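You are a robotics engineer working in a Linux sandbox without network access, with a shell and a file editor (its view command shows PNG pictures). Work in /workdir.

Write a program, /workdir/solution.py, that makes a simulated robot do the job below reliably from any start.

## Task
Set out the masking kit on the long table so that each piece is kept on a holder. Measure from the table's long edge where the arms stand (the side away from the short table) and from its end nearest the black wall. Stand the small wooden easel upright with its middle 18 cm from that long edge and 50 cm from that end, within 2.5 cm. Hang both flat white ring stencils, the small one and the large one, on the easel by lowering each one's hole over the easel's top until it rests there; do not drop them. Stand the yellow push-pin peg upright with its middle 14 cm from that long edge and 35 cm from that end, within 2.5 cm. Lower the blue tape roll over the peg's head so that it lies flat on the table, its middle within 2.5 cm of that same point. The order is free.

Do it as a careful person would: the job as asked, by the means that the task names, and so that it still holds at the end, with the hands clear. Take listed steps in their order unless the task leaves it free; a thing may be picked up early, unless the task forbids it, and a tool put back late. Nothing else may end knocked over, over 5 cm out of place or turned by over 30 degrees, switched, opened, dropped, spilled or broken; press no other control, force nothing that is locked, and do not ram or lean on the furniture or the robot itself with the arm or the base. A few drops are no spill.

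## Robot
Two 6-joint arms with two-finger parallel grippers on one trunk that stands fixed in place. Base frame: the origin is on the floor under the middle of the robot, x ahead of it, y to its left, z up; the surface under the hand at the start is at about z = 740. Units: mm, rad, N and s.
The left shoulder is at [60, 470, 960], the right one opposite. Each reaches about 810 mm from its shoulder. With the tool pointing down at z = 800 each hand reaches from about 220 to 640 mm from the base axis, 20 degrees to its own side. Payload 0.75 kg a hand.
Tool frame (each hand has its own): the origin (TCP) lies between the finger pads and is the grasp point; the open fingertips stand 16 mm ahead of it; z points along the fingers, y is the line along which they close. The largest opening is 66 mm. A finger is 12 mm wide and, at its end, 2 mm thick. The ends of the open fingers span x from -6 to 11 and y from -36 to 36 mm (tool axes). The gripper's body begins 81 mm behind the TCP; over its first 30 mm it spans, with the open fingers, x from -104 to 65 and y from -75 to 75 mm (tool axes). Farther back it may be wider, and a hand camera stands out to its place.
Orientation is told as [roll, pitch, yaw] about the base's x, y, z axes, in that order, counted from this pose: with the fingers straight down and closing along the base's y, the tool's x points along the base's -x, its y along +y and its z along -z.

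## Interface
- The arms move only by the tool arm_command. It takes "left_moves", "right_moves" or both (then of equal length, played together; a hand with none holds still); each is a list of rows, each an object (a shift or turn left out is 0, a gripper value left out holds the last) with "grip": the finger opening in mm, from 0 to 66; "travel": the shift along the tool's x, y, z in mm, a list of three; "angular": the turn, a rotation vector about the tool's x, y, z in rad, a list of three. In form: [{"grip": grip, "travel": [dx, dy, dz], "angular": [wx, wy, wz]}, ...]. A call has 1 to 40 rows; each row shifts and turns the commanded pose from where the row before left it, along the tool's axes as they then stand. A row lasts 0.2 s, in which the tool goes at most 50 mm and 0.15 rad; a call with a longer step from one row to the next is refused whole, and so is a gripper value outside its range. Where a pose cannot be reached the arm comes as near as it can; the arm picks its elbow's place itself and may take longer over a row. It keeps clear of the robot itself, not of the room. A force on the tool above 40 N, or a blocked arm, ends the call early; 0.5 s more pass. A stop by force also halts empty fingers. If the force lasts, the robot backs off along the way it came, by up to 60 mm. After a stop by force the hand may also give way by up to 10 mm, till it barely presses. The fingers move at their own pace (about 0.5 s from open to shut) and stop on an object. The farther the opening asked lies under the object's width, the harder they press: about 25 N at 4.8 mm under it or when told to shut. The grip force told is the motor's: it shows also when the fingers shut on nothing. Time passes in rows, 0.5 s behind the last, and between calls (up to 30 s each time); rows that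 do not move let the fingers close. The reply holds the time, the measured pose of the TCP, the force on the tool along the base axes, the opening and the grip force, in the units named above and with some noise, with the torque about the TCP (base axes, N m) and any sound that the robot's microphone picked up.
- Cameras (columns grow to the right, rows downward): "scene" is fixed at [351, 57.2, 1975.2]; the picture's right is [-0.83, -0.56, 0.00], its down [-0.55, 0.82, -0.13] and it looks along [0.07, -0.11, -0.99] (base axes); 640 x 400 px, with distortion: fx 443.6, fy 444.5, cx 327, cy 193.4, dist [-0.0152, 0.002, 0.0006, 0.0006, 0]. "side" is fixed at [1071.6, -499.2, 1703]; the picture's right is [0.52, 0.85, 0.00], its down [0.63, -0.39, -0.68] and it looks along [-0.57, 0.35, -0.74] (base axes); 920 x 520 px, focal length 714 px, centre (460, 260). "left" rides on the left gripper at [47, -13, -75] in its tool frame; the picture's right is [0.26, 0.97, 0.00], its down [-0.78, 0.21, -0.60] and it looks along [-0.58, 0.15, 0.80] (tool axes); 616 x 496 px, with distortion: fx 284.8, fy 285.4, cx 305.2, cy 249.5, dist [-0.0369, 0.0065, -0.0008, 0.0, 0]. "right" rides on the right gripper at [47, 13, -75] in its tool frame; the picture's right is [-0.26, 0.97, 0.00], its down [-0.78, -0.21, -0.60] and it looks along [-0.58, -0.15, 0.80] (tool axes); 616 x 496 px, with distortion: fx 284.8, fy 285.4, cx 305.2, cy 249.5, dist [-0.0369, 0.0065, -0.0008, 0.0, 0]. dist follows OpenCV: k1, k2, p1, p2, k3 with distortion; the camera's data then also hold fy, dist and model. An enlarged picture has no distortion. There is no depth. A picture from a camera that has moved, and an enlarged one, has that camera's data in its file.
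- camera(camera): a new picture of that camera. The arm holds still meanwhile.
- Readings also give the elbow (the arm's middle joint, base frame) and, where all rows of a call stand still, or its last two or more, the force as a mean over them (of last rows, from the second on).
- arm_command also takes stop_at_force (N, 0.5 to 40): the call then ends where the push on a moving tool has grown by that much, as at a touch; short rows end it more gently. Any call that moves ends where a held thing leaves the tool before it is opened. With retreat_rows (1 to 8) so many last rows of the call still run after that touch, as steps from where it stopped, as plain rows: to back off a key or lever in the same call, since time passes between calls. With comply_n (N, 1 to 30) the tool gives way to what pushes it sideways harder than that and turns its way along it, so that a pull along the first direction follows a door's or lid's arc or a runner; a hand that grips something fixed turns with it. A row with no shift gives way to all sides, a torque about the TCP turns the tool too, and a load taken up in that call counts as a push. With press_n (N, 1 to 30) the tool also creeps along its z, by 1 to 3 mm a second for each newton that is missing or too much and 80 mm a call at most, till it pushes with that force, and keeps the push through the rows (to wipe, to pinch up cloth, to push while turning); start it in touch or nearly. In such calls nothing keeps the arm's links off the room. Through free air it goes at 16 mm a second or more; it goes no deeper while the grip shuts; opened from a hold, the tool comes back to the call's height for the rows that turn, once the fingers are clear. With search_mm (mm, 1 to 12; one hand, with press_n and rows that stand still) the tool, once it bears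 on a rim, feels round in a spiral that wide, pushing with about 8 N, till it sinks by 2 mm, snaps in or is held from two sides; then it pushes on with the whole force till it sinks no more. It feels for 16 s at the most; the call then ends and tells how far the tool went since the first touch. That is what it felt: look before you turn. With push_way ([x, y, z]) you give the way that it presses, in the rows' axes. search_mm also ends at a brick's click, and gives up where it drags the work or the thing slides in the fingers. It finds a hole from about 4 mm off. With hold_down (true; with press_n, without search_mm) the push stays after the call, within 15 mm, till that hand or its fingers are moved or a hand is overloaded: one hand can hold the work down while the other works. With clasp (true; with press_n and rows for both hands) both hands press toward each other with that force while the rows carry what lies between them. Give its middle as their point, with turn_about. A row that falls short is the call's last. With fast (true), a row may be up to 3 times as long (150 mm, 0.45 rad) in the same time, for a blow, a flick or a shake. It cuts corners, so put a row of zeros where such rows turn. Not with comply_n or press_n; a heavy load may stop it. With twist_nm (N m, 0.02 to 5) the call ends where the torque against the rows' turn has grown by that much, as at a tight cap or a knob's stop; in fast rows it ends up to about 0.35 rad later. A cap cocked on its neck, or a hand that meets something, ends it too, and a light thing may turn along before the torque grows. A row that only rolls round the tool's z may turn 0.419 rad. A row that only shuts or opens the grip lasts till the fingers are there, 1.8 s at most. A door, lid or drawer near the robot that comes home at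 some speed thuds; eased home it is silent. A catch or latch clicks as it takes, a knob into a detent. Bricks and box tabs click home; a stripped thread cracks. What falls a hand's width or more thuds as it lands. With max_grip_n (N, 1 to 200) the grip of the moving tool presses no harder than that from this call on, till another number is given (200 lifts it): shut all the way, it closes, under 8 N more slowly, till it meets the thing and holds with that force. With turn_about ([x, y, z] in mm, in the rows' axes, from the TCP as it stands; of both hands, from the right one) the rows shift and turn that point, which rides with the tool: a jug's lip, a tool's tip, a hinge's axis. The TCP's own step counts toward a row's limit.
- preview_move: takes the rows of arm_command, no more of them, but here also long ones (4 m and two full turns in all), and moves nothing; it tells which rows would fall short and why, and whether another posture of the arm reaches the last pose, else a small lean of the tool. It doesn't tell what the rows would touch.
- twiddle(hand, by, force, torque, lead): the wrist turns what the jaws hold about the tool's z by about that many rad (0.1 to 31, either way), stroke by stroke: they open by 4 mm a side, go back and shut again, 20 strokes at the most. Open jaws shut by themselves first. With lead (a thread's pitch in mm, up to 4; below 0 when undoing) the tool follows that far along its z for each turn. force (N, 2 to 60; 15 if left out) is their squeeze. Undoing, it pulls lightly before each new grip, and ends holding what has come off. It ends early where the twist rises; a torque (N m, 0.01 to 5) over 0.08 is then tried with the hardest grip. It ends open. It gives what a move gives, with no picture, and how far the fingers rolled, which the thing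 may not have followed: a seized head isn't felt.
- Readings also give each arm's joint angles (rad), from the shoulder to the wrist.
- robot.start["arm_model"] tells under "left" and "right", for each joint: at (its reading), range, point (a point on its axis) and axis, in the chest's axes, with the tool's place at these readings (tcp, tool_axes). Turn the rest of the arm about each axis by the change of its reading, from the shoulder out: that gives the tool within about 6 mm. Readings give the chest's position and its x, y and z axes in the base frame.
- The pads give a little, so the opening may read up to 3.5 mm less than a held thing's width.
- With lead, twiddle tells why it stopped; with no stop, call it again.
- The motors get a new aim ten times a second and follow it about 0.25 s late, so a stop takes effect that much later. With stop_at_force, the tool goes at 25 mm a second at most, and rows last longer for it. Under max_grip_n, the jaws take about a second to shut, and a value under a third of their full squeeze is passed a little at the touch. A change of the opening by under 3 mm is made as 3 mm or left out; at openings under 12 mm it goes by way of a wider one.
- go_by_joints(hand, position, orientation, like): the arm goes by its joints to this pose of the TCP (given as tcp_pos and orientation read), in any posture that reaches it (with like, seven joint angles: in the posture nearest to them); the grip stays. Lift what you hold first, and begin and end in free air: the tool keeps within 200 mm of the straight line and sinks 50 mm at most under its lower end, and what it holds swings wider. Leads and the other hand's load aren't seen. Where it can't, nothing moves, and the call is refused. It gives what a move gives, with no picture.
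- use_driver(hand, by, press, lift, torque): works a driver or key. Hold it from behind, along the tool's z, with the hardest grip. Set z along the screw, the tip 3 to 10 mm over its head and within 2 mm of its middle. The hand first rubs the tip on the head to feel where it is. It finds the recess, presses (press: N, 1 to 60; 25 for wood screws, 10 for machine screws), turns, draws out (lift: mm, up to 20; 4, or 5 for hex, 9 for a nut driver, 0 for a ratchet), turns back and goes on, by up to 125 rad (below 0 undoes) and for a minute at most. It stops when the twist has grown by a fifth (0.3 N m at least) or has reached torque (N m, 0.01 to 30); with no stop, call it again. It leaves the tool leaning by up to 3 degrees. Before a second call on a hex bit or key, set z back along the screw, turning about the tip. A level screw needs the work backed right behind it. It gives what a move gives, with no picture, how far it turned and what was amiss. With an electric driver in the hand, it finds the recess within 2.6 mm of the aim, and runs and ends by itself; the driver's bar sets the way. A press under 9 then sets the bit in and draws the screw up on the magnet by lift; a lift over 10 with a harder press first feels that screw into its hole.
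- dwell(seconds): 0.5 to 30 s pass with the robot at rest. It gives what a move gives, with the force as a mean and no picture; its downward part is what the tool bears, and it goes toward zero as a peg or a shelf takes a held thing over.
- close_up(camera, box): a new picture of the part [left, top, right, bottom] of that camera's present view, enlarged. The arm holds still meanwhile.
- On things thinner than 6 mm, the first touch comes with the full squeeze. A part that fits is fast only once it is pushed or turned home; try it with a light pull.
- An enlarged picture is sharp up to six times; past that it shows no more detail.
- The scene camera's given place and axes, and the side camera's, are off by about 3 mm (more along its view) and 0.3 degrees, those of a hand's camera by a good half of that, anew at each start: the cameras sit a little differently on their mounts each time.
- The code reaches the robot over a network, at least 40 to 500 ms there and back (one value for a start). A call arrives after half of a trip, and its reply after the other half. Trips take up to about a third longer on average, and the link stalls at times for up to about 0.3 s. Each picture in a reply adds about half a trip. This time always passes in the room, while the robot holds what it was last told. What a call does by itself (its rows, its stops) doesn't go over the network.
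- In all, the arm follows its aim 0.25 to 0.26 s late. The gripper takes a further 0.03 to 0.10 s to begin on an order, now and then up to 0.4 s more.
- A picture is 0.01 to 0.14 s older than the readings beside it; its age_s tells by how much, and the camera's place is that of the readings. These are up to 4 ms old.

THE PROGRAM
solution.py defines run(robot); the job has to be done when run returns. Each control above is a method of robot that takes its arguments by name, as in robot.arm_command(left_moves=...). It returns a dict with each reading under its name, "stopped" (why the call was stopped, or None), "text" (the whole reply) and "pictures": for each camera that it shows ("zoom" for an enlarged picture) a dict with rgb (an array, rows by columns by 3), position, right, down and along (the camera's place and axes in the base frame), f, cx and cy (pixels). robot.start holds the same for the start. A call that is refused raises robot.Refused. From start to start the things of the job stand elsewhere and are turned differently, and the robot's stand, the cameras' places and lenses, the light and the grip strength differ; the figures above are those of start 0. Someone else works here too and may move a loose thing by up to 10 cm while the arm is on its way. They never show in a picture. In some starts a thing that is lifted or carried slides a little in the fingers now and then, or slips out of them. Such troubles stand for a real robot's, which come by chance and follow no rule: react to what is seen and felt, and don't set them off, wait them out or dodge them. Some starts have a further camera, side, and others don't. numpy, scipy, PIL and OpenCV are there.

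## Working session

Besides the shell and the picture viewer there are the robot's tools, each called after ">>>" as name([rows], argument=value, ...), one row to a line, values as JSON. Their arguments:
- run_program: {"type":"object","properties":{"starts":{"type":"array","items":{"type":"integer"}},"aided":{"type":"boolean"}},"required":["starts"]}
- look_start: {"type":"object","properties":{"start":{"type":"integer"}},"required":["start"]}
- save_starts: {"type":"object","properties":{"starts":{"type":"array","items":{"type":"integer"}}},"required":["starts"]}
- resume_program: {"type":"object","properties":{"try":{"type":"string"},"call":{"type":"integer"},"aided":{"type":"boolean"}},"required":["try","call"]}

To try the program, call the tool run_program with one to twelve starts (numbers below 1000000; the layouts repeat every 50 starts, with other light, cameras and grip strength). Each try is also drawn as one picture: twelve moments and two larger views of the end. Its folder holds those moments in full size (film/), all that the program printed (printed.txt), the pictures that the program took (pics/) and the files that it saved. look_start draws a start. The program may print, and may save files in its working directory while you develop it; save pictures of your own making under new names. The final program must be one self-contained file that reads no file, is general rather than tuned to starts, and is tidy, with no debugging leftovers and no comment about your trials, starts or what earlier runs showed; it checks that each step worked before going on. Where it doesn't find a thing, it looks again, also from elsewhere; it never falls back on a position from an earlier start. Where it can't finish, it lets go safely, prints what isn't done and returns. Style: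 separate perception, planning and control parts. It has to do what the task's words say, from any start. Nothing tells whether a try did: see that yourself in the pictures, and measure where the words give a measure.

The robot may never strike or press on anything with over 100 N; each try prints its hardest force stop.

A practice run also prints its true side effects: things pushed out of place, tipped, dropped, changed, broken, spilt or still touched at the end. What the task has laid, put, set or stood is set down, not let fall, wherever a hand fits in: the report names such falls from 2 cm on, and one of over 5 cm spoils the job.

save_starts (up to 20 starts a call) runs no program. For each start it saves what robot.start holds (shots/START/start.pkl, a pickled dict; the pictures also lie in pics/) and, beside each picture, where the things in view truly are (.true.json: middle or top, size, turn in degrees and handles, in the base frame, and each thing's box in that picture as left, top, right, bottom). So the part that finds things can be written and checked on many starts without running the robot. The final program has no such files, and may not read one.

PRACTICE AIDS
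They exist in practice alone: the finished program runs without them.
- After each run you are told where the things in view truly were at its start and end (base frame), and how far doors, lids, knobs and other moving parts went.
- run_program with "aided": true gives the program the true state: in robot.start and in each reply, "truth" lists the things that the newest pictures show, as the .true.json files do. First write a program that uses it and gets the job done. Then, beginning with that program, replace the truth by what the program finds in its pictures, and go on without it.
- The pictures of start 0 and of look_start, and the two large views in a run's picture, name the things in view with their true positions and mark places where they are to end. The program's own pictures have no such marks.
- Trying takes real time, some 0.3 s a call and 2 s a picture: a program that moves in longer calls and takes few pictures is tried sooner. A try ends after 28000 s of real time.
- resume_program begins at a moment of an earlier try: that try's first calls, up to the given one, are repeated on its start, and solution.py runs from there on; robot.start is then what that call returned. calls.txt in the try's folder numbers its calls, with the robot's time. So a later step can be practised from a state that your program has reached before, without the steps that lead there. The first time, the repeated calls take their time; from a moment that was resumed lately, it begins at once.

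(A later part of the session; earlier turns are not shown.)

```bash
cd /workdir; ls; ls src dev runs viz | head -100; wc -l src/*
```

```text
dev
pics
runs
shots
solution.py
src
start0
tri.py
viz
dev:
an2.py
an3.py
an4.py
an5.py
cal_004_start0.pkl
cal_004_start1.pkl
cal_004_start2.pkl
exp1.py
exp2.py
exp3.py
fit0.py
lib0.py
reg0.py
t_scene.py

runs:
003_start0
004_start0
004_start1
004_start2
005_start2
006_start1
006_start7

src:
10_basics.py
15_models.py
20_view.py
30_things.py
50_control.py

viz:
a.png
b.png
scene_0.png
scene_12.png
scene_18.png
scene_24.png
scene_6.png
  186 src/10_basics.py
  146 src/15_models.py
  215 src/20_view.py
  111 src/30_things.py
  108 src/50_control.py
  766 total
```

```bash
cd /workdir; cat src/10_basics.py src/15_models.py
```

```text
"""Sets out the masking kit: easel and peg on their marks, rings on the easel, tape round the peg.

All places are told in the frame of a flat map of the table that the scene camera gives at the
beginning. Each arm learns where its hand truly is in that frame by matching the pictures of its
own camera with the map. Units: mm, rad, N, s.
"""
import itertools
from dataclasses import dataclass

import cv2
import numpy as np
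from scipy.optimize import least_squares
from scipy.spatial import ConvexHull
from scipy.spatial.transform import Rotation

TABLE_Z = 740.0
UP = np.array([0.0, 0.0, 1.0])
HANDS = ("left", "right")


class Setback(Exception):
    """A step did not work out; the job looks afresh and tries again."""


# ======================================================================================
# Geometry
# ======================================================================================

def pose(rotation=np.eye(3), place=(0, 0, 0)):
    """4x4 poses from rotations and places; leading axes are broadcast."""
    rotation, place = np.asarray(rotation, float), np.asarray(place, float)
    out = np.zeros(np.broadcast_shapes(rotation.shape[:-2], place.shape[:-1]) + (4, 4))
    out[..., :3, :3], out[..., :3, 3], out[..., 3, 3] = rotation, place, 1
    return out


def shift(x=0.0, y=0.0, z=0.0):
    return pose(place=(x, y, z))


def about(axis, angle):
    """Rotation matrices about the x (0), y (1) or z (2) axis."""
    angle = np.asarray(angle, float)
    i, j = (axis + 1) % 3, (axis + 2) % 3
    out = np.zeros(angle.shape + (3, 3))
    out[..., axis, axis] = 1
    out[..., i, i] = out[..., j, j] = np.cos(angle)
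    out[..., j, i], out[..., i, j] = np.sin(angle), -np.sin(angle)
    return out


def inverse(frame):
    back = np.swapaxes(frame[..., :3, :3], -1, -2)
    return pose(back, -(back @ frame[..., :3, 3:])[..., 0])


def carry(frame, points):
    """Points (n, 3) given in a frame, or in each of several, told in the frame's parent."""
    return points @ np.swapaxes(frame[..., :3, :3], -1, -2) + frame[..., None, :3, 3]


def twist(six):
    """The pose for a rotation vector followed by a place."""
    return pose(cv2.Rodrigues(np.array(six[:3], float))[0], six[3:])


def turn_between(a, b):
    """The rotation vector, in a's axes, that turns pose a into pose b."""
    return Rotation.from_matrix(a[:3, :3].T @ b[:3, :3]).as_rotvec()


def distance(a, b):
    return float(np.linalg.norm(a[:3, 3] - b[:3, 3]))


def tilt_of(frame):
    return float(np.arccos(np.clip(frame[2, 2], -1, 1)))


def heading(frame):
    return float(np.arctan2(frame[1, 0] - frame[0, 1], frame[0, 0] + frame[1, 1]))


def on_table(x, y, yaw=0.0):
    return pose(about(2, yaw), np.stack(np.broadcast_arrays(x, y, TABLE_Z), -1))


def raised(frame, height):
    return shift(z=height) @ frame


def unit(vectors):
    return vectors / np.maximum(np.linalg.norm(vectors, axis=-1, keepdims=True), 1e-9)


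def circle(count):
    angle = np.arange(count) * 2 * np.pi / count
    return np.stack([np.cos(angle), np.sin(angle), 0 * angle], -1)


def line_of_poses(a, b, step=10.0):
    """Poses from a (left out) to b on a straight line, about `step` mm apart."""
    turn = turn_between(a, b)
    count = int(max(distance(a, b), 200 * np.linalg.norm(turn)) / step) + 1
    part = np.arange(1, count + 1)[:, None] / count
    return pose(a[:3, :3] @ Rotation.from_rotvec(part * turn).as_matrix(),
                a[:3, 3] + part * (b[:3, 3] - a[:3, 3]))


def path_through(poses, step=10.0):
    legs = [line_of_poses(a, b, step) for a, b in zip(poses, poses[1:])]
    return np.concatenate([poses[0][None]] + legs)


class Kinematics:
    """One arm with a ball wrist. `base`, `offsets` and `mount` hold what calibration finds:
    the robot's pose in the map, the joints' zero errors and the hand camera's mounting error."""

    JOINTS = [0, 1, 3, 4, 5, 6]

    def __init__(self, start, hand):
        model = start["arm_model"][hand]
        at, self.limits, points, axes = (np.array(model[key], float)[self.JOINTS]
                                         for key in ("at", "range", "point", "axis"))
        frame, straight = shift(*start["chest position"]), []
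        for angle, point, axis in zip(at, points, unit(axes)):
            straight.append(carry(frame, point[None])[0])
            frame = frame @ shift(*point) @ twist([*(-angle * axis), 0, 0, 0]) @ shift(*-point)
        side = np.sign(axes[0, 2])
        self.signs = np.array([side, 1, 1, side, 1, side])
        self.shoulder = straight[1]
        upper = straight[2] - straight[1]
        self.upper, self.crook = np.hypot(upper[0], upper[2]), np.arctan2(upper[0], upper[2])
        self.fore = np.linalg.norm(straight[4] - straight[2])
        self.hand = np.linalg.norm(np.array(model["tcp"]) - points[4])
        self.base, self.offsets, self.mount = np.eye(4), np.zeros(6), np.eye(4)
        self.seat = inverse(self.nominal(at)) @ View(start["pictures"][hand]).place

    def nominal(self, joints):
        """The tool's pose as the robot itself reckons it."""
        a = np.moveaxis(joints * self.signs, -1, 0)
        first, second = a[1] + self.crook, a[1] + a[2]
        out = self.upper * np.sin(first) + self.fore * np.sin(second)
        up = self.upper * np.cos(first) + self.fore * np.cos(second)
        wrist = self.shoulder + np.stack([out * np.cos(a[0]), out * np.sin(a[0]), up], -1)
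        turn = about(2, a[0]) @ about(1, second) @ about(2, a[3]) @ about(1, a[4]) @ about(2, a[5])
        return pose(turn, wrist + self.hand * turn[..., 2])

    def tool(self, joints):
        """The tool's true pose in the map."""
        return self.base @ self.nominal(joints + self.offsets)

    def camera(self, joints):
        """The hand camera's true pose in the map."""
        return self.tool(joints) @ self.mount @ self.seat

    def joints(self, tool):
        """The readings at which the tool truly has a pose, elbow up; NaN beyond reach."""
        tool = inverse(self.base) @ tool
        wrist = tool[..., :3, 3] - self.hand * tool[..., :3, 2] - self.shoulder
        waist = np.arctan2(wrist[..., 1], wrist[..., 0])
        out = np.hypot(wrist[..., 0], wrist[..., 1])
        cosine = ((out ** 2 + wrist[..., 2] ** 2 - self.upper ** 2 - self.fore ** 2)
                  / (2 * self.upper * self.fore))
        bend = np.arccos(np.where(np.abs(cosine) < 1, cosine, np.nan))
        first = np.arctan2(out, wrist[..., 2]) - np.arctan2(
            self.fore * np.sin(bend), self.upper + self.fore * np.cos(bend))
        rest = about(1, -first - bend) @ about(2, -waist) @ tool[..., :3, :3]
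        angles = np.stack([waist, first - self.crook, bend + self.crook,
                           np.arctan2(rest[..., 1, 2], rest[..., 0, 2]),
                           np.arccos(np.clip(rest[..., 2, 2], -1, 1)),
                           np.arctan2(rest[..., 2, 1], -rest[..., 2, 0])], -1)
        return angles * self.signs - self.offsets

    def slack(self, joints):
        """How far (rad) a posture is from joint limits, a stretched elbow and a straight wrist."""
        room = np.minimum(joints - self.limits[:, 0], self.limits[:, 1] - joints).min(-1)
        room = np.minimum.reduce([room, joints[..., 2] - self.crook - 0.25, joints[..., 4] - 0.15,
                                  1.9 - np.abs(joints[..., 3])])
        return np.nan_to_num(room, nan=-1.0)

    def pointing(self, place, lean=0.0, roll=0.0):
        """A tool pose at a place, its fingers leaning away from the shoulder."""
        bearing = np.arctan2(place[1] - self.shoulder[1], place[0] - self.shoulder[0])
        return pose(about(2, bearing) @ about(1, np.pi - lean) @ about(2, roll), place)


# ======================================================================================
# Models of the kit and of the gripper
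# ======================================================================================

class Shape:
    """A thing's build in its own frame (origin under its middle, z up): outline samples for
    the cameras and a filling of balls (x, y, z, radius) for the planner."""

    def __init__(self, name, colour, contrast, is_round):
        self.name, self.colour, self.contrast, self.is_round = name, colour, contrast, is_round
        self.far, self.near, self.tangent, self.outward = np.zeros((4, 0, 3))
        self.girth, self.balls = np.zeros(0), np.zeros((0, 4))

    def add_samples(self, far, near, tangent, outward, girth):
        far, near, tangent, outward = np.broadcast_arrays(far, near, tangent, outward)
        self.far, self.near = np.vstack([self.far, far]), np.vstack([self.near, near])
        self.tangent = np.vstack([self.tangent, tangent])
        self.outward = np.vstack([self.outward, outward])
        self.girth = np.r_[self.girth, np.full(len(far), girth)]

    def add_rod(self, a, b, radius, count):
        points = np.linspace(a, b, count + 2)[1:-1]
        for side in (1, -1):
            self.add_samples(points, points, side * unit(np.subtract(b, a)), np.zeros(3), radius)
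        self.add_balls(np.linspace(a, b, 25), radius)

    def add_rim(self, far, near, count, hole=False):
        """A round edge: (radius, height) of the circle that makes the outline on the side
        away from the camera, and of the one that does on the side towards it."""
        out = circle(count)
        self.add_samples(out * far[0] + UP * far[1], out * near[0] + UP * near[1],
                         np.cross(UP, out), -out if hole else out, 0)

    def add_board(self, low, high):
        corners = np.array([[low[0], low[1], 0], [high[0], low[1], 0],
                            [high[0], high[1], 0], [low[0], high[1], 0]], float)
        for a, b in zip(corners, np.roll(corners, -1, 0)):
            points = np.linspace(a, b, int(np.linalg.norm(b - a) / 8) + 2)[1:-1]
            self.add_samples(points + UP * high[2], points + UP * low[2], unit(b - a),
                             np.cross(unit(b - a), UP), 0)
        spans = (np.linspace(a + 2, b - 2, n) for a, b, n in zip(low, high, (13, 4, 1)))
        self.add_balls(list(itertools.product(*spans)), 3)

    def add_balls(self, centres, radius):
        self.balls = np.vstack([self.balls, np.c_[centres, np.full(len(centres), radius)]])

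    @property
    def radius(self):
        return (np.hypot(*self.balls.T[:2]) + self.balls[:, 3]).max()

    @property
    def height(self):
        return (self.balls[:, 2] + self.balls[:, 3]).max()

    def balls_at(self, frame):
        return np.c_[carry(frame, self.balls[:, :3]), self.balls[:, 3]]

    def outline(self, frames, eye):
        """Outline points and their outward ways as seen from `eye`, in the thing's frame."""
        sight = carry(inverse(frames), eye[None]) - self.far
        is_rod = self.girth[:, None] > 0
        outward = np.where(is_rod, unit(np.cross(self.tangent, sight)), self.outward)
        facing = (sight * self.outward).sum(-1, keepdims=True) * sight[..., 2:] > 0
        return np.where(facing, self.near, self.far) + self.girth[:, None] * outward, outward


LEGS = np.array([[[41, -37, 1], [8, 0, 141]], [[-41, -37, 1], [-8, 0, 141]],
                 [[0, 48, 1], [0, 2, 137]]], float)
LEG_RADIUS = 3.8
LEDGE = np.array([[-50, -50, 35], [50, -26, 40]], float)
RING_WALL, RING_THICKNESS = 20.0, 4.0
TAPE_BORE, TAPE_RADIUS, TAPE_HEIGHT = 32.0, 45.0, 24.0


def make_easel():
    easel = Shape("easel", "warm", 0.2, False)
    for foot, top in LEGS:
        easel.add_rod(foot, top, LEG_RADIUS, 14)
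    easel.add_board(*LEDGE)
    return easel


def make_ring(name, bore):
    ring = Shape(name, "bright", 0.035, True)
    ring.bore = bore
    for radius, hole in ((bore + RING_WALL, False), (bore, True)):
        ring.add_rim((radius, RING_THICKNESS), (radius, RING_THICKNESS), 48, hole)
    for radius in (bore + 2, bore + RING_WALL / 2, bore + RING_WALL - 2):
        ring.add_balls(circle(36) * radius + UP * 2, 2)
    return ring


def make_peg():
    peg = Shape("peg", "yellow", 0.2, True)
    peg.add_rim((11, 30), (12, 0), 40)
    peg.add_balls([[0, 0, 12], [0, 0, 18]], 12)
    return peg


def make_tape():
    tape = Shape("tape roll", "blue", 0.2, True)
    tape.add_rim((TAPE_RADIUS, TAPE_HEIGHT), (TAPE_RADIUS, 0), 48)
    tape.add_rim((TAPE_BORE + 3, TAPE_HEIGHT), (TAPE_BORE + 3, TAPE_HEIGHT), 48, hole=True)
    for height in (6.5, 17.5):
        tape.add_balls(circle(24) * 38.5 + UP * height, 6.5)
    return tape


EASEL, PEG, TAPE = make_easel(), make_peg(), make_tape()
LARGE_RING, SMALL_RING = make_ring("large ring", 45.0), make_ring("small ring", 30.0)
RINGS = (LARGE_RING, SMALL_RING)
KIT = (EASEL, PEG, TAPE) + RINGS

# Where things are to stand: (from the long edge, from the end).
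EASEL_MARK, PEG_MARK = (180.0, 500.0), (140.0, 350.0)

FULL_OPENING = 66.0
FINGERTIP, FINGERTIP_WIDTH = np.array([3.3, 0, 16.0]), 9.5
# Cuts across a finger: (z, least x, most x, thickness).
FINGER_CUTS = ((16, -2, 8.5, 2.5), (0, -6, 14, 9), (-20, -13, 20, 19), (-40, -22, 27, 28),
               (-54, -26, 29, 30), (-76, -19, 21, 30))
# The black stand that the arms are mounted on: (front x, top z).
STAND_FRONT, STAND_TOP = 188.0, 862.0


def box_corners(xs, ys, zs):
    return np.array(list(itertools.product(xs, ys, zs)), float)


def finger_corners(opening):
    """Corner points of the two fingers, in tool axes."""
    finger = np.vstack([box_corners((left, right), (opening / 2, opening / 2 + thickness), [z])
                        for z, left, right, thickness in FINGER_CUTS])
    return [finger, finger * [1, -1, 1]]


def gripper_corners(opening):
    """Convex parts of the gripper: fingers, rail, bracket, hand camera and wrist."""
    rail = np.vstack([box_corners((-19, 22), (-77, 77), (-102, -74)),
                      box_corners((-36, 33), (-40, 40), (-104, -96))])
    bracket = np.vstack([box_corners([x], (-22, 22), [z]) for x, z in (
        (-100, -94), (-111, -112), (-111, -123), (-73, -139), (-25, -135), (-25, -85))])
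    return finger_corners(opening) + [rail, bracket, box_corners((20, 66), (-35, 35), (-94, -70)),
                                      box_corners((-32, 32), (-32, 32), (-235, -100))]
```

```bash
cd /workdir; cat src/20_view.py src/30_things.py
```

```text
# ======================================================================================
# Perception: pictures, the table and the hands' true poses
# ======================================================================================

class View:
    """A picture with its camera; `place` is the camera's pose in the map."""

    def __init__(self, picture):
        self.rgb = np.asarray(picture["rgb"], np.float32)
        self.focal = np.array([picture["f"], picture.get("fy", picture["f"])])
        self.centre = np.array([picture["cx"], picture["cy"]]) - 0.5
        self.dist = np.array(picture.get("dist", np.zeros(5)), float)
        axes = np.array([picture["right"], picture["down"], picture["along"]]).T
        self.place = pose(Rotation.from_matrix(axes).as_matrix(), picture["position"])
        self.clear = np.pad(np.ones(np.subtract(self.rgb.shape[:2], 4), np.float32), 2)
        self.channels = {}

    @property
    def eye(self):
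        return self.place[:3, 3]

    def project(self, points):
        local = (points - self.eye) @ self.place[:3, :3]
        x, y = np.moveaxis(local[..., :2] / np.maximum(local[..., 2:], 1.0), -1, 0)
        k1, k2, p1, p2, _ = self.dist
        r2 = np.minimum(x * x + y * y, 4)
        stretch = 1 + r2 * (k1 + r2 * k2)
        u = x * stretch + 2 * p1 * x * y + p2 * (r2 + 2 * x * x)
        v = y * stretch + 2 * p2 * x * y + p1 * (r2 + 2 * y * y)
        return np.clip(np.stack([u, v], -1) * self.focal + self.centre, -3000, 3000)

    def pixel_size(self, points):
        """How many mm a pixel covers at these points."""
        return np.maximum((points - self.eye) @ self.place[:3, 2], 1.0) / self.focal[0]

    def hide(self, points, margin):
        """Marks the part of the picture that a convex body covers."""
        hull = cv2.convexHull(self.project(points).astype(np.int32))
        cv2.fillConvexPoly(self.clear, hull, 0)
        cv2.polylines(self.clear, [hull], True, 0, 2 * margin)

    def channel(self, colour):
        """A log picture in which things of that colour stand out, whatever the exposure."""
        if colour not in self.channels:
            r, g, b = np.moveaxis(np.log(cv2.GaussianBlur(self.rgb, (0, 0), 0.7) + 12), -1, 0)
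            self.channels[colour] = {
                "bright": (r + g + b) / 3, "warm": np.minimum(r - b, 0.9), "blue": b - r,
                "yellow": np.clip(np.minimum(r, g) - b, 0.4, 1.0)}[colour]
        return self.channels[colour]


def sample(image, pixels):
    """Interpolated values of an image at pixel places (n, m, 2); 0 outside of it."""
    pixels = np.asarray(pixels, np.float32)
    return cv2.remap(image, pixels[..., 0], pixels[..., 1], cv2.INTER_LINEAR, borderValue=0)


def masked_blur(image, mask, sigma):
    weight = cv2.GaussianBlur(mask, (0, 0), sigma)
    return cv2.GaussianBlur(image * mask, (0, 0), sigma) / np.maximum(weight, 1e-3)


def peak_offset(before, at, after):
    """Where the parabola through three values has its top, counted from the middle one."""
    return np.clip(0.5 * (after - before) / np.maximum(2 * at - before - after, 1e-9), -0.5, 0.5)


class TableMap:
    """The table top's fine pattern, seen from straight above."""

    CELL, PATCH = 1.5, 14
    AREA = ((120, 960), (-680, 680))

    def __init__(self, views):
        x, y = np.meshgrid(*(np.arange(*span, self.CELL) for span in self.AREA), indexing="ij")
        self.points = np.stack([x, y, np.full_like(x, TABLE_Z)], -1)
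        layers = [self.flatten(view) for view in views]
        weights = [np.minimum(cv2.distanceTransform(seen.astype(np.uint8), cv2.DIST_L1, 3), 20)
                   for _, seen in layers]
        self.pattern = (sum(layer[0] * weight for layer, weight in zip(layers, weights))
                        / np.maximum(sum(weights), 1e-3))
        self.seen = sum(weights) > 0
        self.bare = self.seen.copy()

    def flatten(self, view):
        """A view's pattern laid on the table's plane, and where it is to be trusted."""
        pixels = view.project(self.points)
        drop = view.eye[2] - TABLE_Z
        seen = ((sample(view.clear, pixels) > 0.99)
                & (np.linalg.norm(self.points - view.eye, axis=-1) < 3 * drop))
        grey, mask = sample(view.channel("bright"), pixels), seen.astype(np.float32)
        return (masked_blur(grey, mask, 0.9) - masked_blur(grey, mask, 6)) * mask, seen

    def leave_out(self, shape, frame, eye):
        """Keeps what a thing covers in the map out of later matching."""
        covered = np.zeros(self.bare.shape, np.uint8)
        for *centre, radius in shape.balls_at(frame):
            spot = eye + (centre - eye) * (TABLE_Z - eye[2]) / (centre[2] - eye[2])
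            row, column = (spot - self.points[0, 0])[:2] / self.CELL
            cv2.circle(covered, (int(column), int(row)), int((radius + 7) / self.CELL), 1, -1)
        self.bare &= covered == 0

    def match(self, view, reach):
        """Rays of a view (camera axes) and the map points that they show, looked for within
        `reach` mm of where the view's place puts them."""
        pattern, seen = self.flatten(view)
        half, far = self.PATCH, self.PATCH + int(reach / self.CELL)
        whole = cv2.blur((seen & self.bare).astype(np.float32), (2 * half + 1,) * 2) > 0.95
        detail = cv2.cornerMinEigenVal(pattern, 2 * half - 7, 3) * whole
        detail[:far], detail[-far - 1:], detail[:, :far], detail[:, -far - 1:] = 0, 0, 0, 0
        corners = (detail == cv2.dilate(detail, np.ones((13, 13)))) & (detail > 2e-6)
        assumed, found = [], []
        for i, j in np.argwhere(corners)[np.argsort(-detail[corners])[:150]]:
            fit = cv2.matchTemplate(self.pattern[i - far:i + far + 1, j - far:j + far + 1],
                                    pattern[i - half:i + half + 1, j - half:j + half + 1],
                                    cv2.TM_CCOEFF_NORMED)
            a, b = np.unravel_index(fit.argmax(), fit.shape)
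            if fit[a, b] > 0.6 and 0 < min(a, b) and max(a, b) < len(fit) - 1:
                moved = np.array([a + peak_offset(*fit[a - 1:a + 2, b]),
                                  b + peak_offset(*fit[a, b - 1:b + 2])]) - (far - half)
                assumed.append(self.points[i, j])
                found.append(self.points[i, j, :2] + self.CELL * moved)
        if len(found) >= 12:
            assumed, found = np.array(assumed), np.array(found)
            _, agree = cv2.findHomography(assumed[:, :2].copy(), found, cv2.RANSAC,
                                          1.5 + reach / 25)
            if agree is not None and agree.sum() >= 12:
                agree = agree.ravel() > 0
                return (assumed[agree] - view.eye) @ view.place[:3, :3], found[agree]
        return None

    def find_corner(self, hand_views):
        """The table's corner as a frame: x runs away from the long edge, y away from the end.
        Lines on the floor shift from view to view, so each edge is the outermost straight
        line that the map and the hands' views show at the same place."""
        layers = [self.flatten(view) for view in hand_views]
        shown = []
        for axis in (0, 1):
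            in_map = edge_cells(self.pattern, self.seen, axis)
            looks = sum(seen & self.seen for _, seen in layers)
            agree = sum(edge_cells(pattern, seen, axis) & in_map for pattern, seen in layers)
            shown.append(((agree / np.maximum(looks, 1)).astype(np.float32),
                          (looks > 0).astype(np.float32)))

        def profile(axis, yaw, across, along):
            grid = np.stack(np.meshgrid(across, along, [0], indexing="ij"), -1)[:, :, 0]
            spots = (grid if axis == 0 else grid[..., [1, 0, 2]]) @ about(2, yaw).T
            cells = ((spots - self.points[0, 0]) / self.CELL)[..., 1::-1]
            agree, looked = (sample(image, cells).sum(1) for image in shown[axis])
            return agree / np.maximum(looked, 0.3 * len(along))

        def outermost(across, share):
            first = np.flatnonzero(share > 0.5)
            if not len(first):
                raise Setback("an edge of the table is not to be seen")
            window = slice(max(first[0] - 3, 0), first[0] + 7)
            return np.average(across[window], weights=share[window] ** 2)

        xs, ys = (np.arange(*span, 1.0) for span in self.AREA)
        front = np.arange(-350, 350, 2.0)
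        yaw = max(np.arange(-0.2, 0.2, 0.002),
                  key=lambda angle: (np.diff(profile(0, angle, xs, front)) ** 2).sum())
        edge = outermost(xs, profile(0, yaw, xs, front))
        end = outermost(ys, profile(1, yaw, ys, np.arange(edge + 20, edge + 400, 2.0)))
        return on_table(0, 0, yaw) @ shift(edge, end)


def edge_cells(pattern, seen, axis):
    """Map cells on or beside an edge that lies across the given axis."""
    smooth = cv2.blur(pattern, (9, 1) if axis == 0 else (1, 9))
    slope = np.abs(np.gradient(smooth, axis=axis))
    around = cv2.dilate(slope, np.ones((7, 1) if axis == 0 else (1, 7)))
    crest = (slope > 0.008) & (slope > 0.7 * around)
    return (cv2.dilate(crest.astype(np.uint8), np.ones((3, 3))) > 0) & seen


def landing_errors(place, rays, spots):
    """How far rays from a camera meet the table from the spots where they should."""
    ways = rays @ place[:3, :3].T
    return (place[:2, 3] + ways[:, :2] * (TABLE_Z - place[2, 3]) / ways[:, 2:] - spots).ravel()


def register(table_map, view):
    """Corrects a hand view's place by the table's pattern; gives the last matches, or None."""
    for reach in (60, 12, 5):
        matches = table_map.match(view, reach)
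        if matches is None:
            return None
        fit = least_squares(lambda x: landing_errors(view.place @ twist(x), *matches),
                            np.zeros(6), loss="soft_l1", f_scale=0.5, x_scale=[0.01] * 3 + [1] * 3)
        view.place = view.place @ twist(fit.x)
    return matches if len(matches[0]) >= 20 else None


def calibrate(arms, sightings):
    """Fits the robot's pose in the map, the joints' zero errors and the cameras' mounts to
    sightings (arm, joint readings, matches). Gives each sighting's median error in mm."""
    each = [0.05] * 6 + [0.003] * 3 + [1.8] * 3
    spread = np.array([0.006] * 3 + [10, 10, 4] + each * len(arms))

    def errors(x):
        values = x * spread
        base = on_table(500, 0) @ twist(values[:6]) @ inverse(on_table(500, 0))
        for arm, own in zip(arms, values[6:].reshape(len(arms), -1)):
            arm.kin.base, arm.kin.offsets, arm.kin.mount = base, own[:6], twist(own[6:])
        return [landing_errors(arm.kin.camera(joints), *matches)
                for arm, joints, matches in sightings]

    def residuals(x):
        return np.concatenate([x] + [np.arcsinh(e) * np.sqrt(24 / len(e)) for e in errors(x)])

    fit = least_squares(residuals, np.zeros(len(spread)))
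    return [float(np.median(np.abs(e))) for e in errors(fit.x)]


# ======================================================================================
# Perception: the things
# ======================================================================================

@dataclass
class Sighting:
    frame: np.ndarray   # the thing's pose
    support: float      # share of its visible outline that the pictures bear out
    visible: float      # share of its outline that is in view


# How far a fit may turn (rad) and shift (mm) a thing from the guess, in the thing's axes.
STANDING = (0.01, 0.01, 0.5, 30, 30, 1.5)
LOOSE = (0.3, 0.3, 0.3, 10, 10, 10)


def outline_scores(shape, frames, view, step):
    """For each pose, how well the thing's colour ends at its outline (0 to 1)."""
    scores = []
    for some in np.array_split(frames, len(frames) // 1500 + 1):
        points, outward = shape.outline(some, view.eye)
        inner, outer = (view.project(carry(some, points + way * step * outward)) for way in (-1, 1))
        image = view.channel(shape.colour)
        clear = sample(view.clear, inner) * sample(view.clear, outer)
        rise = np.clip((sample(image, inner) - sample(image, outer)) / shape.contrast / 2, -1, 1)
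        scores.append((rise * clear).sum(1) / np.maximum(clear.sum(1), 0.5 * clear.shape[1]))
    return np.concatenate(scores)


def find_edges(shape, frame, view, reach):
    """Looks across the outline for the thing's true edge, up to `reach` mm away. Gives the
    points in the thing's frame, their normals and edge pixels, and which are found and visible."""
    points, outward = shape.outline(frame, view.eye)
    world = carry(frame, points)
    pixels, size = view.project(world), view.pixel_size(world)
    normal = unit(view.project(carry(frame, points + shape.tangent)) - pixels)[:, ::-1] * [1, -1]
    normal *= np.sign(((view.project(carry(frame, points + outward)) - pixels) * normal)
                      .sum(-1, keepdims=True))
    pace = np.maximum(0.5, 0.35 / size)
    half = int(np.median(np.maximum(reach / size, 2) / pace)) + 4
    steps = np.arange(-half, half + 1)
    line = pixels[:, None] + (pace[:, None] * steps)[..., None] * normal[:, None]
    values, clear = sample(view.channel(shape.colour), line), sample(view.clear, line) > 0.99
    fall = (values[:, :-6] + values[:, 1:-5] + values[:, 2:-4]
            - values[:, 4:-2] - values[:, 5:-1] - values[:, 6:]) / 3
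    fall *= clear[:, :-6] & clear[:, 6:]
    crest = (fall[:, 1:-1] >= fall[:, :-2]) & (fall[:, 1:-1] >= fall[:, 2:])
    merit = np.minimum(fall[:, 1:-1], 4 * shape.contrast) * (1 - 0.6 * np.abs(steps[4:-4]) / half)
    best, rows = (merit * crest).argmax(1) + 1, np.arange(len(points))
    offset = steps[3:-3][best] + peak_offset(*(fall[rows, best + k] for k in (-1, 0, 1)))
    visible = clear[:, half - 3] & clear[:, half + 3]
    found = visible & crest[rows, best - 1] & (fall[rows, best] > 0.6 * shape.contrast)
    return points, normal, pixels + (offset * pace)[:, None] * normal, found, visible


def fit_pose(shape, guess, views, freedom=STANDING, reaches=(8, 5, 3, 2)):
    """Moves a guessed pose until the thing's outline lies on its edges in the pictures."""
    freedom = np.array(freedom) * [1, 1, 1e-3 if shape.is_round else 1, 1, 1, 1]
    change = np.zeros(6)

    def misses(frame, view, points, normal, edge):
        world = carry(frame, points)
        size = view.pixel_size(world)
        return ((view.project(world) - edge) * normal).sum(-1) * size / np.maximum(size, 0.7)

    for reach in reaches:
        edges = []
        for view in views:
            *parts, found, _ = find_edges(shape, guess @ twist(change * freedom), view, reach)
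            edges.append((view, *(part[found] for part in parts)))

        def residuals(x, edges=edges, scale=reach / 3):
            frame = guess @ twist(x * freedom)
            off = np.concatenate([misses(frame, *edge) for edge in edges])
            return np.r_[0.5 * np.sign(off) * scale * np.sqrt(np.log1p((off / scale) ** 2)), x]

        change = least_squares(residuals, change, max_nfev=12).x
    frame, borne, seen = guess @ twist(change * freedom), 0, 0
    for view in views:
        *parts, found, visible = find_edges(shape, frame, view, 2)
        borne += (found & (np.abs(misses(frame, view, *parts)) < 1.6)).sum()
        seen += visible.sum()
    return Sighting(frame, borne / max(seen, 1), seen / len(shape.far) / len(views))


def search_table(shape, view, area, count=3):
    """The likeliest poses of a thing that stands on the table within `area`."""
    pitch = 4.0
    x, y = np.meshgrid(*(np.arange(*span, pitch) for span in area), indexing="ij")
    worth = np.ones(x.shape, bool)
    if shape.colour != "bright":
        level = LEDGE[1, 2] if shape is EASEL else shape.height
        pixels = view.project(np.stack([x, y, np.full_like(x, TABLE_Z + level)], -1))
        tint = sample(view.channel(shape.colour), pixels)
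        patches = cv2.morphologyEx(cv2.blur(tint, (2, 2)), cv2.MORPH_TOPHAT, np.ones((13, 13)))
        disc = cv2.getStructuringElement(cv2.MORPH_ELLIPSE, (int(2 * shape.radius / pitch) | 1,) * 2)
        strong = patches > max(1.5 * shape.contrast, 0.6 * patches.max())
        worth = cv2.dilate(strong.astype(np.uint8), disc) > 0
    yaws = [0.0] if shape.is_round else np.arange(0, 2 * np.pi, np.pi / 18)
    frames = np.concatenate([on_table(x[worth], y[worth], yaw) for yaw in yaws])
    if not len(frames):
        return []
    scores, best = outline_scores(shape, frames, view, 3.5), []
    while len(best) < count and scores.max() > 0.15:
        best.append(frames[scores.argmax()])
        alike = ((np.linalg.norm(frames[:, :3, 3] - best[-1][:3, 3], axis=1) < 15)
                 & (frames[:, :3, 0] @ best[-1][:3, 0] > 0.8))
        scores[alike] = 0
    return best
```

```bash
cd /workdir; cat src/50_control.py; cat dev/t_scene.py; cat dev/exp3.py
```

```text
# ======================================================================================
# Control
# ======================================================================================

class Arm:
    """Moves one arm to true poses. The soft joints stop short of their aim by their friction
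    and sag under the arm's weight, so each aim leads its target by that much."""

    ROWS_PER_CALL, ROW_SHIFT, ROW_TURN = 40, 48.0, 0.14

    def __init__(self, robot, hand):
        self.robot, self.hand = robot, hand
        self.kin = Kinematics(robot.start, hand)
        self.read(robot.start)
        self.target = self.joints.copy()
        self.aim = self.kin.nominal(self.joints)
        self.way, self.trim = np.zeros(6), np.zeros(6)

    def read(self, reply):
        self.reply = reply
        self.joints = np.array(reply[self.hand + "_joint angles"])[Kinematics.JOINTS]
        self.gap = reply[self.hand + "_finger_gap"]

    @property
    def tool(self):
        return self.kin.tool(self.joints)

    def lead(self, joints):
        """What to add to a joint target so that the joint comes to rest on it."""
        wrist = self.kin.nominal(joints) @ shift(z=-100)
        load = np.linalg.norm(wrist[:2, 3] - self.kin.shoulder[:2]) / 450
        friction = np.array([0.002, 0.008 + 0.011 * load, 0.008, 0.002, 0.003, 0.002])
        sag = np.array([0, -0.006 + 0.016 * load, 0, 0, 0.003, 0])
        return self.way * friction - sag + self.trim

    def send(self, aims, grip=None):
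        """Plays a list of aims as rows; a call that ends early raises a Setback."""
        rows = []
        for aim in aims:
            size = max(distance(self.aim, aim) / self.ROW_SHIFT,
                       np.linalg.norm(turn_between(self.aim, aim)) / self.ROW_TURN)
            for step in (line_of_poses(self.aim, aim, 25) if size > 1 else [aim]):
                rows.append({"travel": (inverse(self.aim) @ step)[:3, 3].tolist(),
                             "angular": turn_between(self.aim, step).tolist()})
                self.aim = step
        if grip is not None:
            rows[0]["grip"] = float(grip)
        for first in range(0, len(rows), self.ROWS_PER_CALL):
            moves = {self.hand + "_moves": rows[first:first + self.ROWS_PER_CALL]}
            self.read(self.robot.arm_command(**moves))
            if self.reply["stopped"]:
                self.target, self.aim = self.joints.copy(), self.kin.nominal(self.joints)
                raise Setback(f"the {self.hand} arm stopped: {self.reply['stopped']}")

    def play(self, postures, speed, grip=None):
        """Goes through joint postures, easing in and out, at up to `speed` mm/s."""
        postures = np.vstack([self.target, postures])
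        steps = np.diff(postures, axis=0) * [450, 450, 350, 250, 250, 200]
        length = np.r_[0, np.cumsum(np.linalg.norm(steps, axis=1) + 1e-6)]
        count = int(1.5 * length[-1] / (0.2 * speed)) + 2
        part = np.arange(1, count + 1) / count
        along = length[-1] * part ** 2 * (3 - 2 * part)
        ends = np.stack([np.interp(along, length, column) for column in postures.T], -1)
        aims = []
        for index, posture in enumerate(ends):
            coming = ends[min(index + 2, count - 1)] - self.target
            self.way = np.where(np.abs(coming) > 0.003, np.sign(coming), self.way)
            self.target = posture
            aims.append(self.kin.nominal(posture + self.lead(posture)))
        self.send(aims, grip)

    def follow(self, poses, speed, grip=None):
        """Goes on straight lines through true poses."""
        postures = self.kin.joints(path_through([self.kin.tool(self.target), *poses]))
        if not np.isfinite(postures).all() or np.abs(np.diff(postures, axis=0)).max() > 1:
            raise Setback(f"the {self.hand} arm cannot follow its path")
        self.play(postures, speed, grip)

    def settle(self, tolerance=1.5, tries=6):
        """Trims the aim until the tool is on its target. For use in free air."""
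        for _ in range(tries):
            wanted = self.kin.tool(self.target)
            if (distance(wanted, self.tool) < tolerance
                    and np.linalg.norm(turn_between(wanted, self.tool)) < 0.02):
                return
            error = self.target - self.joints
            self.way = np.where(np.abs(error) > 0.003, np.sign(error), self.way)
            self.trim = np.clip(self.trim + 0.8 * error, -0.06, 0.06)
            self.send([self.kin.nominal(self.target + self.lead(self.target))])

    def jump(self, posture):
        """Goes to a posture through free air; this also gives the aim a known value."""
        self.way, self.trim = np.sign(posture - self.joints), np.zeros(6)
        aimed = posture + self.lead(posture)
        aim = self.kin.nominal(aimed)
        angles = Rotation.from_matrix(aim[:3, :3] @ about(1, np.pi)).as_euler("xyz")
        try:
            self.read(self.robot.go_by_joints(
                hand=self.hand, position=aim[:3, 3].tolist(), orientation=angles.tolist(),
                like=np.insert(aimed, 2, 0).tolist()))
        except self.robot.Refused as refusal:
            raise Setback(f"the {self.hand} arm cannot get there: {refusal}") from None
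        self.target, self.aim = posture, aim

        self.send([self.aim], opening)

import sys,pickle,json,time,glob
exec(''.join(open(f'/workdir/src/{n}.py').read() for n in ('10_basics','15_models','20_view','30_things')))
np.set_printoptions(suppress=True,linewidth=200,precision=1)
def truth(i):
    T={}
    for f in glob.glob(f'/workdir/shots/{i}/pics/*.true.json'):
        for t in json.load(open(f))['things']:
            if 'centre' in t and t['centre'][1]<600:
                T[{'mini easel':EASEL,'canvas riser':PEG,'masking tape roll':TAPE}.get(t['name']) or (LARGE_RING if t['size'][0]>120 else SMALL_RING)]=t
    return T
if __name__=='__main__':
  for i in range(30):
    s=pickle.load(open(f'/workdir/shots/{i}/start.pkl','rb'));v=View(s['pictures']['scene']);T=truth(i);line=f'{i:2d}';t0=time.time()
    for sh in KIT:
        c=search_table(sh,v,((190,800),(-560,520)));f=[fit_pose(sh,g,[v]) for g in c]
        if not f: line+=' | none';continue
        k=int(np.argmax([x.support for x in f]));b=f[k];d=b.frame[:2,3]-T[sh]['centre'][:2]
        oth=max([x.support for x in f if distance(x.frame,b.frame)>10],default=0)
        line+=f' | {k} {b.support:.2f}/{oth:.2f} {d[0]:3.0f} {d[1]:3.0f}'
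        if sh is EASEL: line+=f' {(np.degrees(heading(b.frame))-T[sh]["yaw"]+180)%360-180:4.0f}'
    print(line,round(time.time()-t0,1))
import pickle
def run(robot):
    A={h:Arm(robot,h) for h in HANDS}
    out={'start':robot.start,'shots':[],'map':[]};log=open('log.txt','w')
    np.set_printoptions(suppress=True,linewidth=200,precision=1)
    def rep(tag,a): print(tag,a.hand,a.reply['time'],(a.joints-a.target)*1000,a.tool[:3,3]-a.kin.tool(a.target)[:3,3],a.reply['stopped'],file=log)
    park={h:a.kin.joints(a.kin.pointing([220,s*720,1030])) for (h,a),s in zip(A.items(),(1,-1))}
    for h,a in A.items(): a.jump(park[h]);rep('park',a)
    print(a.reply['text'],file=log)
    out['scene']=robot.camera(camera='scene')['pictures']['scene']
    for box in ([0,0,320,200],[320,0,640,200],[0,200,320,400],[320,200,640,400],[160,100,480,300]):
        out['map'].append(robot.close_up(camera='scene',box=box)['pictures']['zoom'])
    for (h,a),s in zip(A.items(),(1,-1)):
        for n,(x,y,z,lean,roll) in enumerate([(380,280,950,0,0),(480,200,940,15,1.6),(520,60,950,35,2.7),(420,40,940,10,-1.5),(330,150,940,-5,-0.6),(520,260,940,30,-2.7)]):
            T=a.kin.pointing([x,s*y,z],np.radians(lean),roll*s);q=a.kin.joints(T)
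            if n==0: a.jump(q)
            else: a.play([q],400)
            rep('go',a)
            out['shots'].append((h,a.joints.copy(),{k:v for k,v in a.reply.items() if k!='pictures'},robot.camera(camera=h)['pictures'][h]))
            if n in (1,2,4):
                for i in range(4): a.settle(1.0,1);rep(' settle',a)
                a.follow([raised(T,-30)],60);rep(' down',a)
                a.follow([T],60);rep(' up',a)
        a.jump(park[h]);rep('park',a)
    pickle.dump(out,open('out.pkl','wb'));log.close()
```

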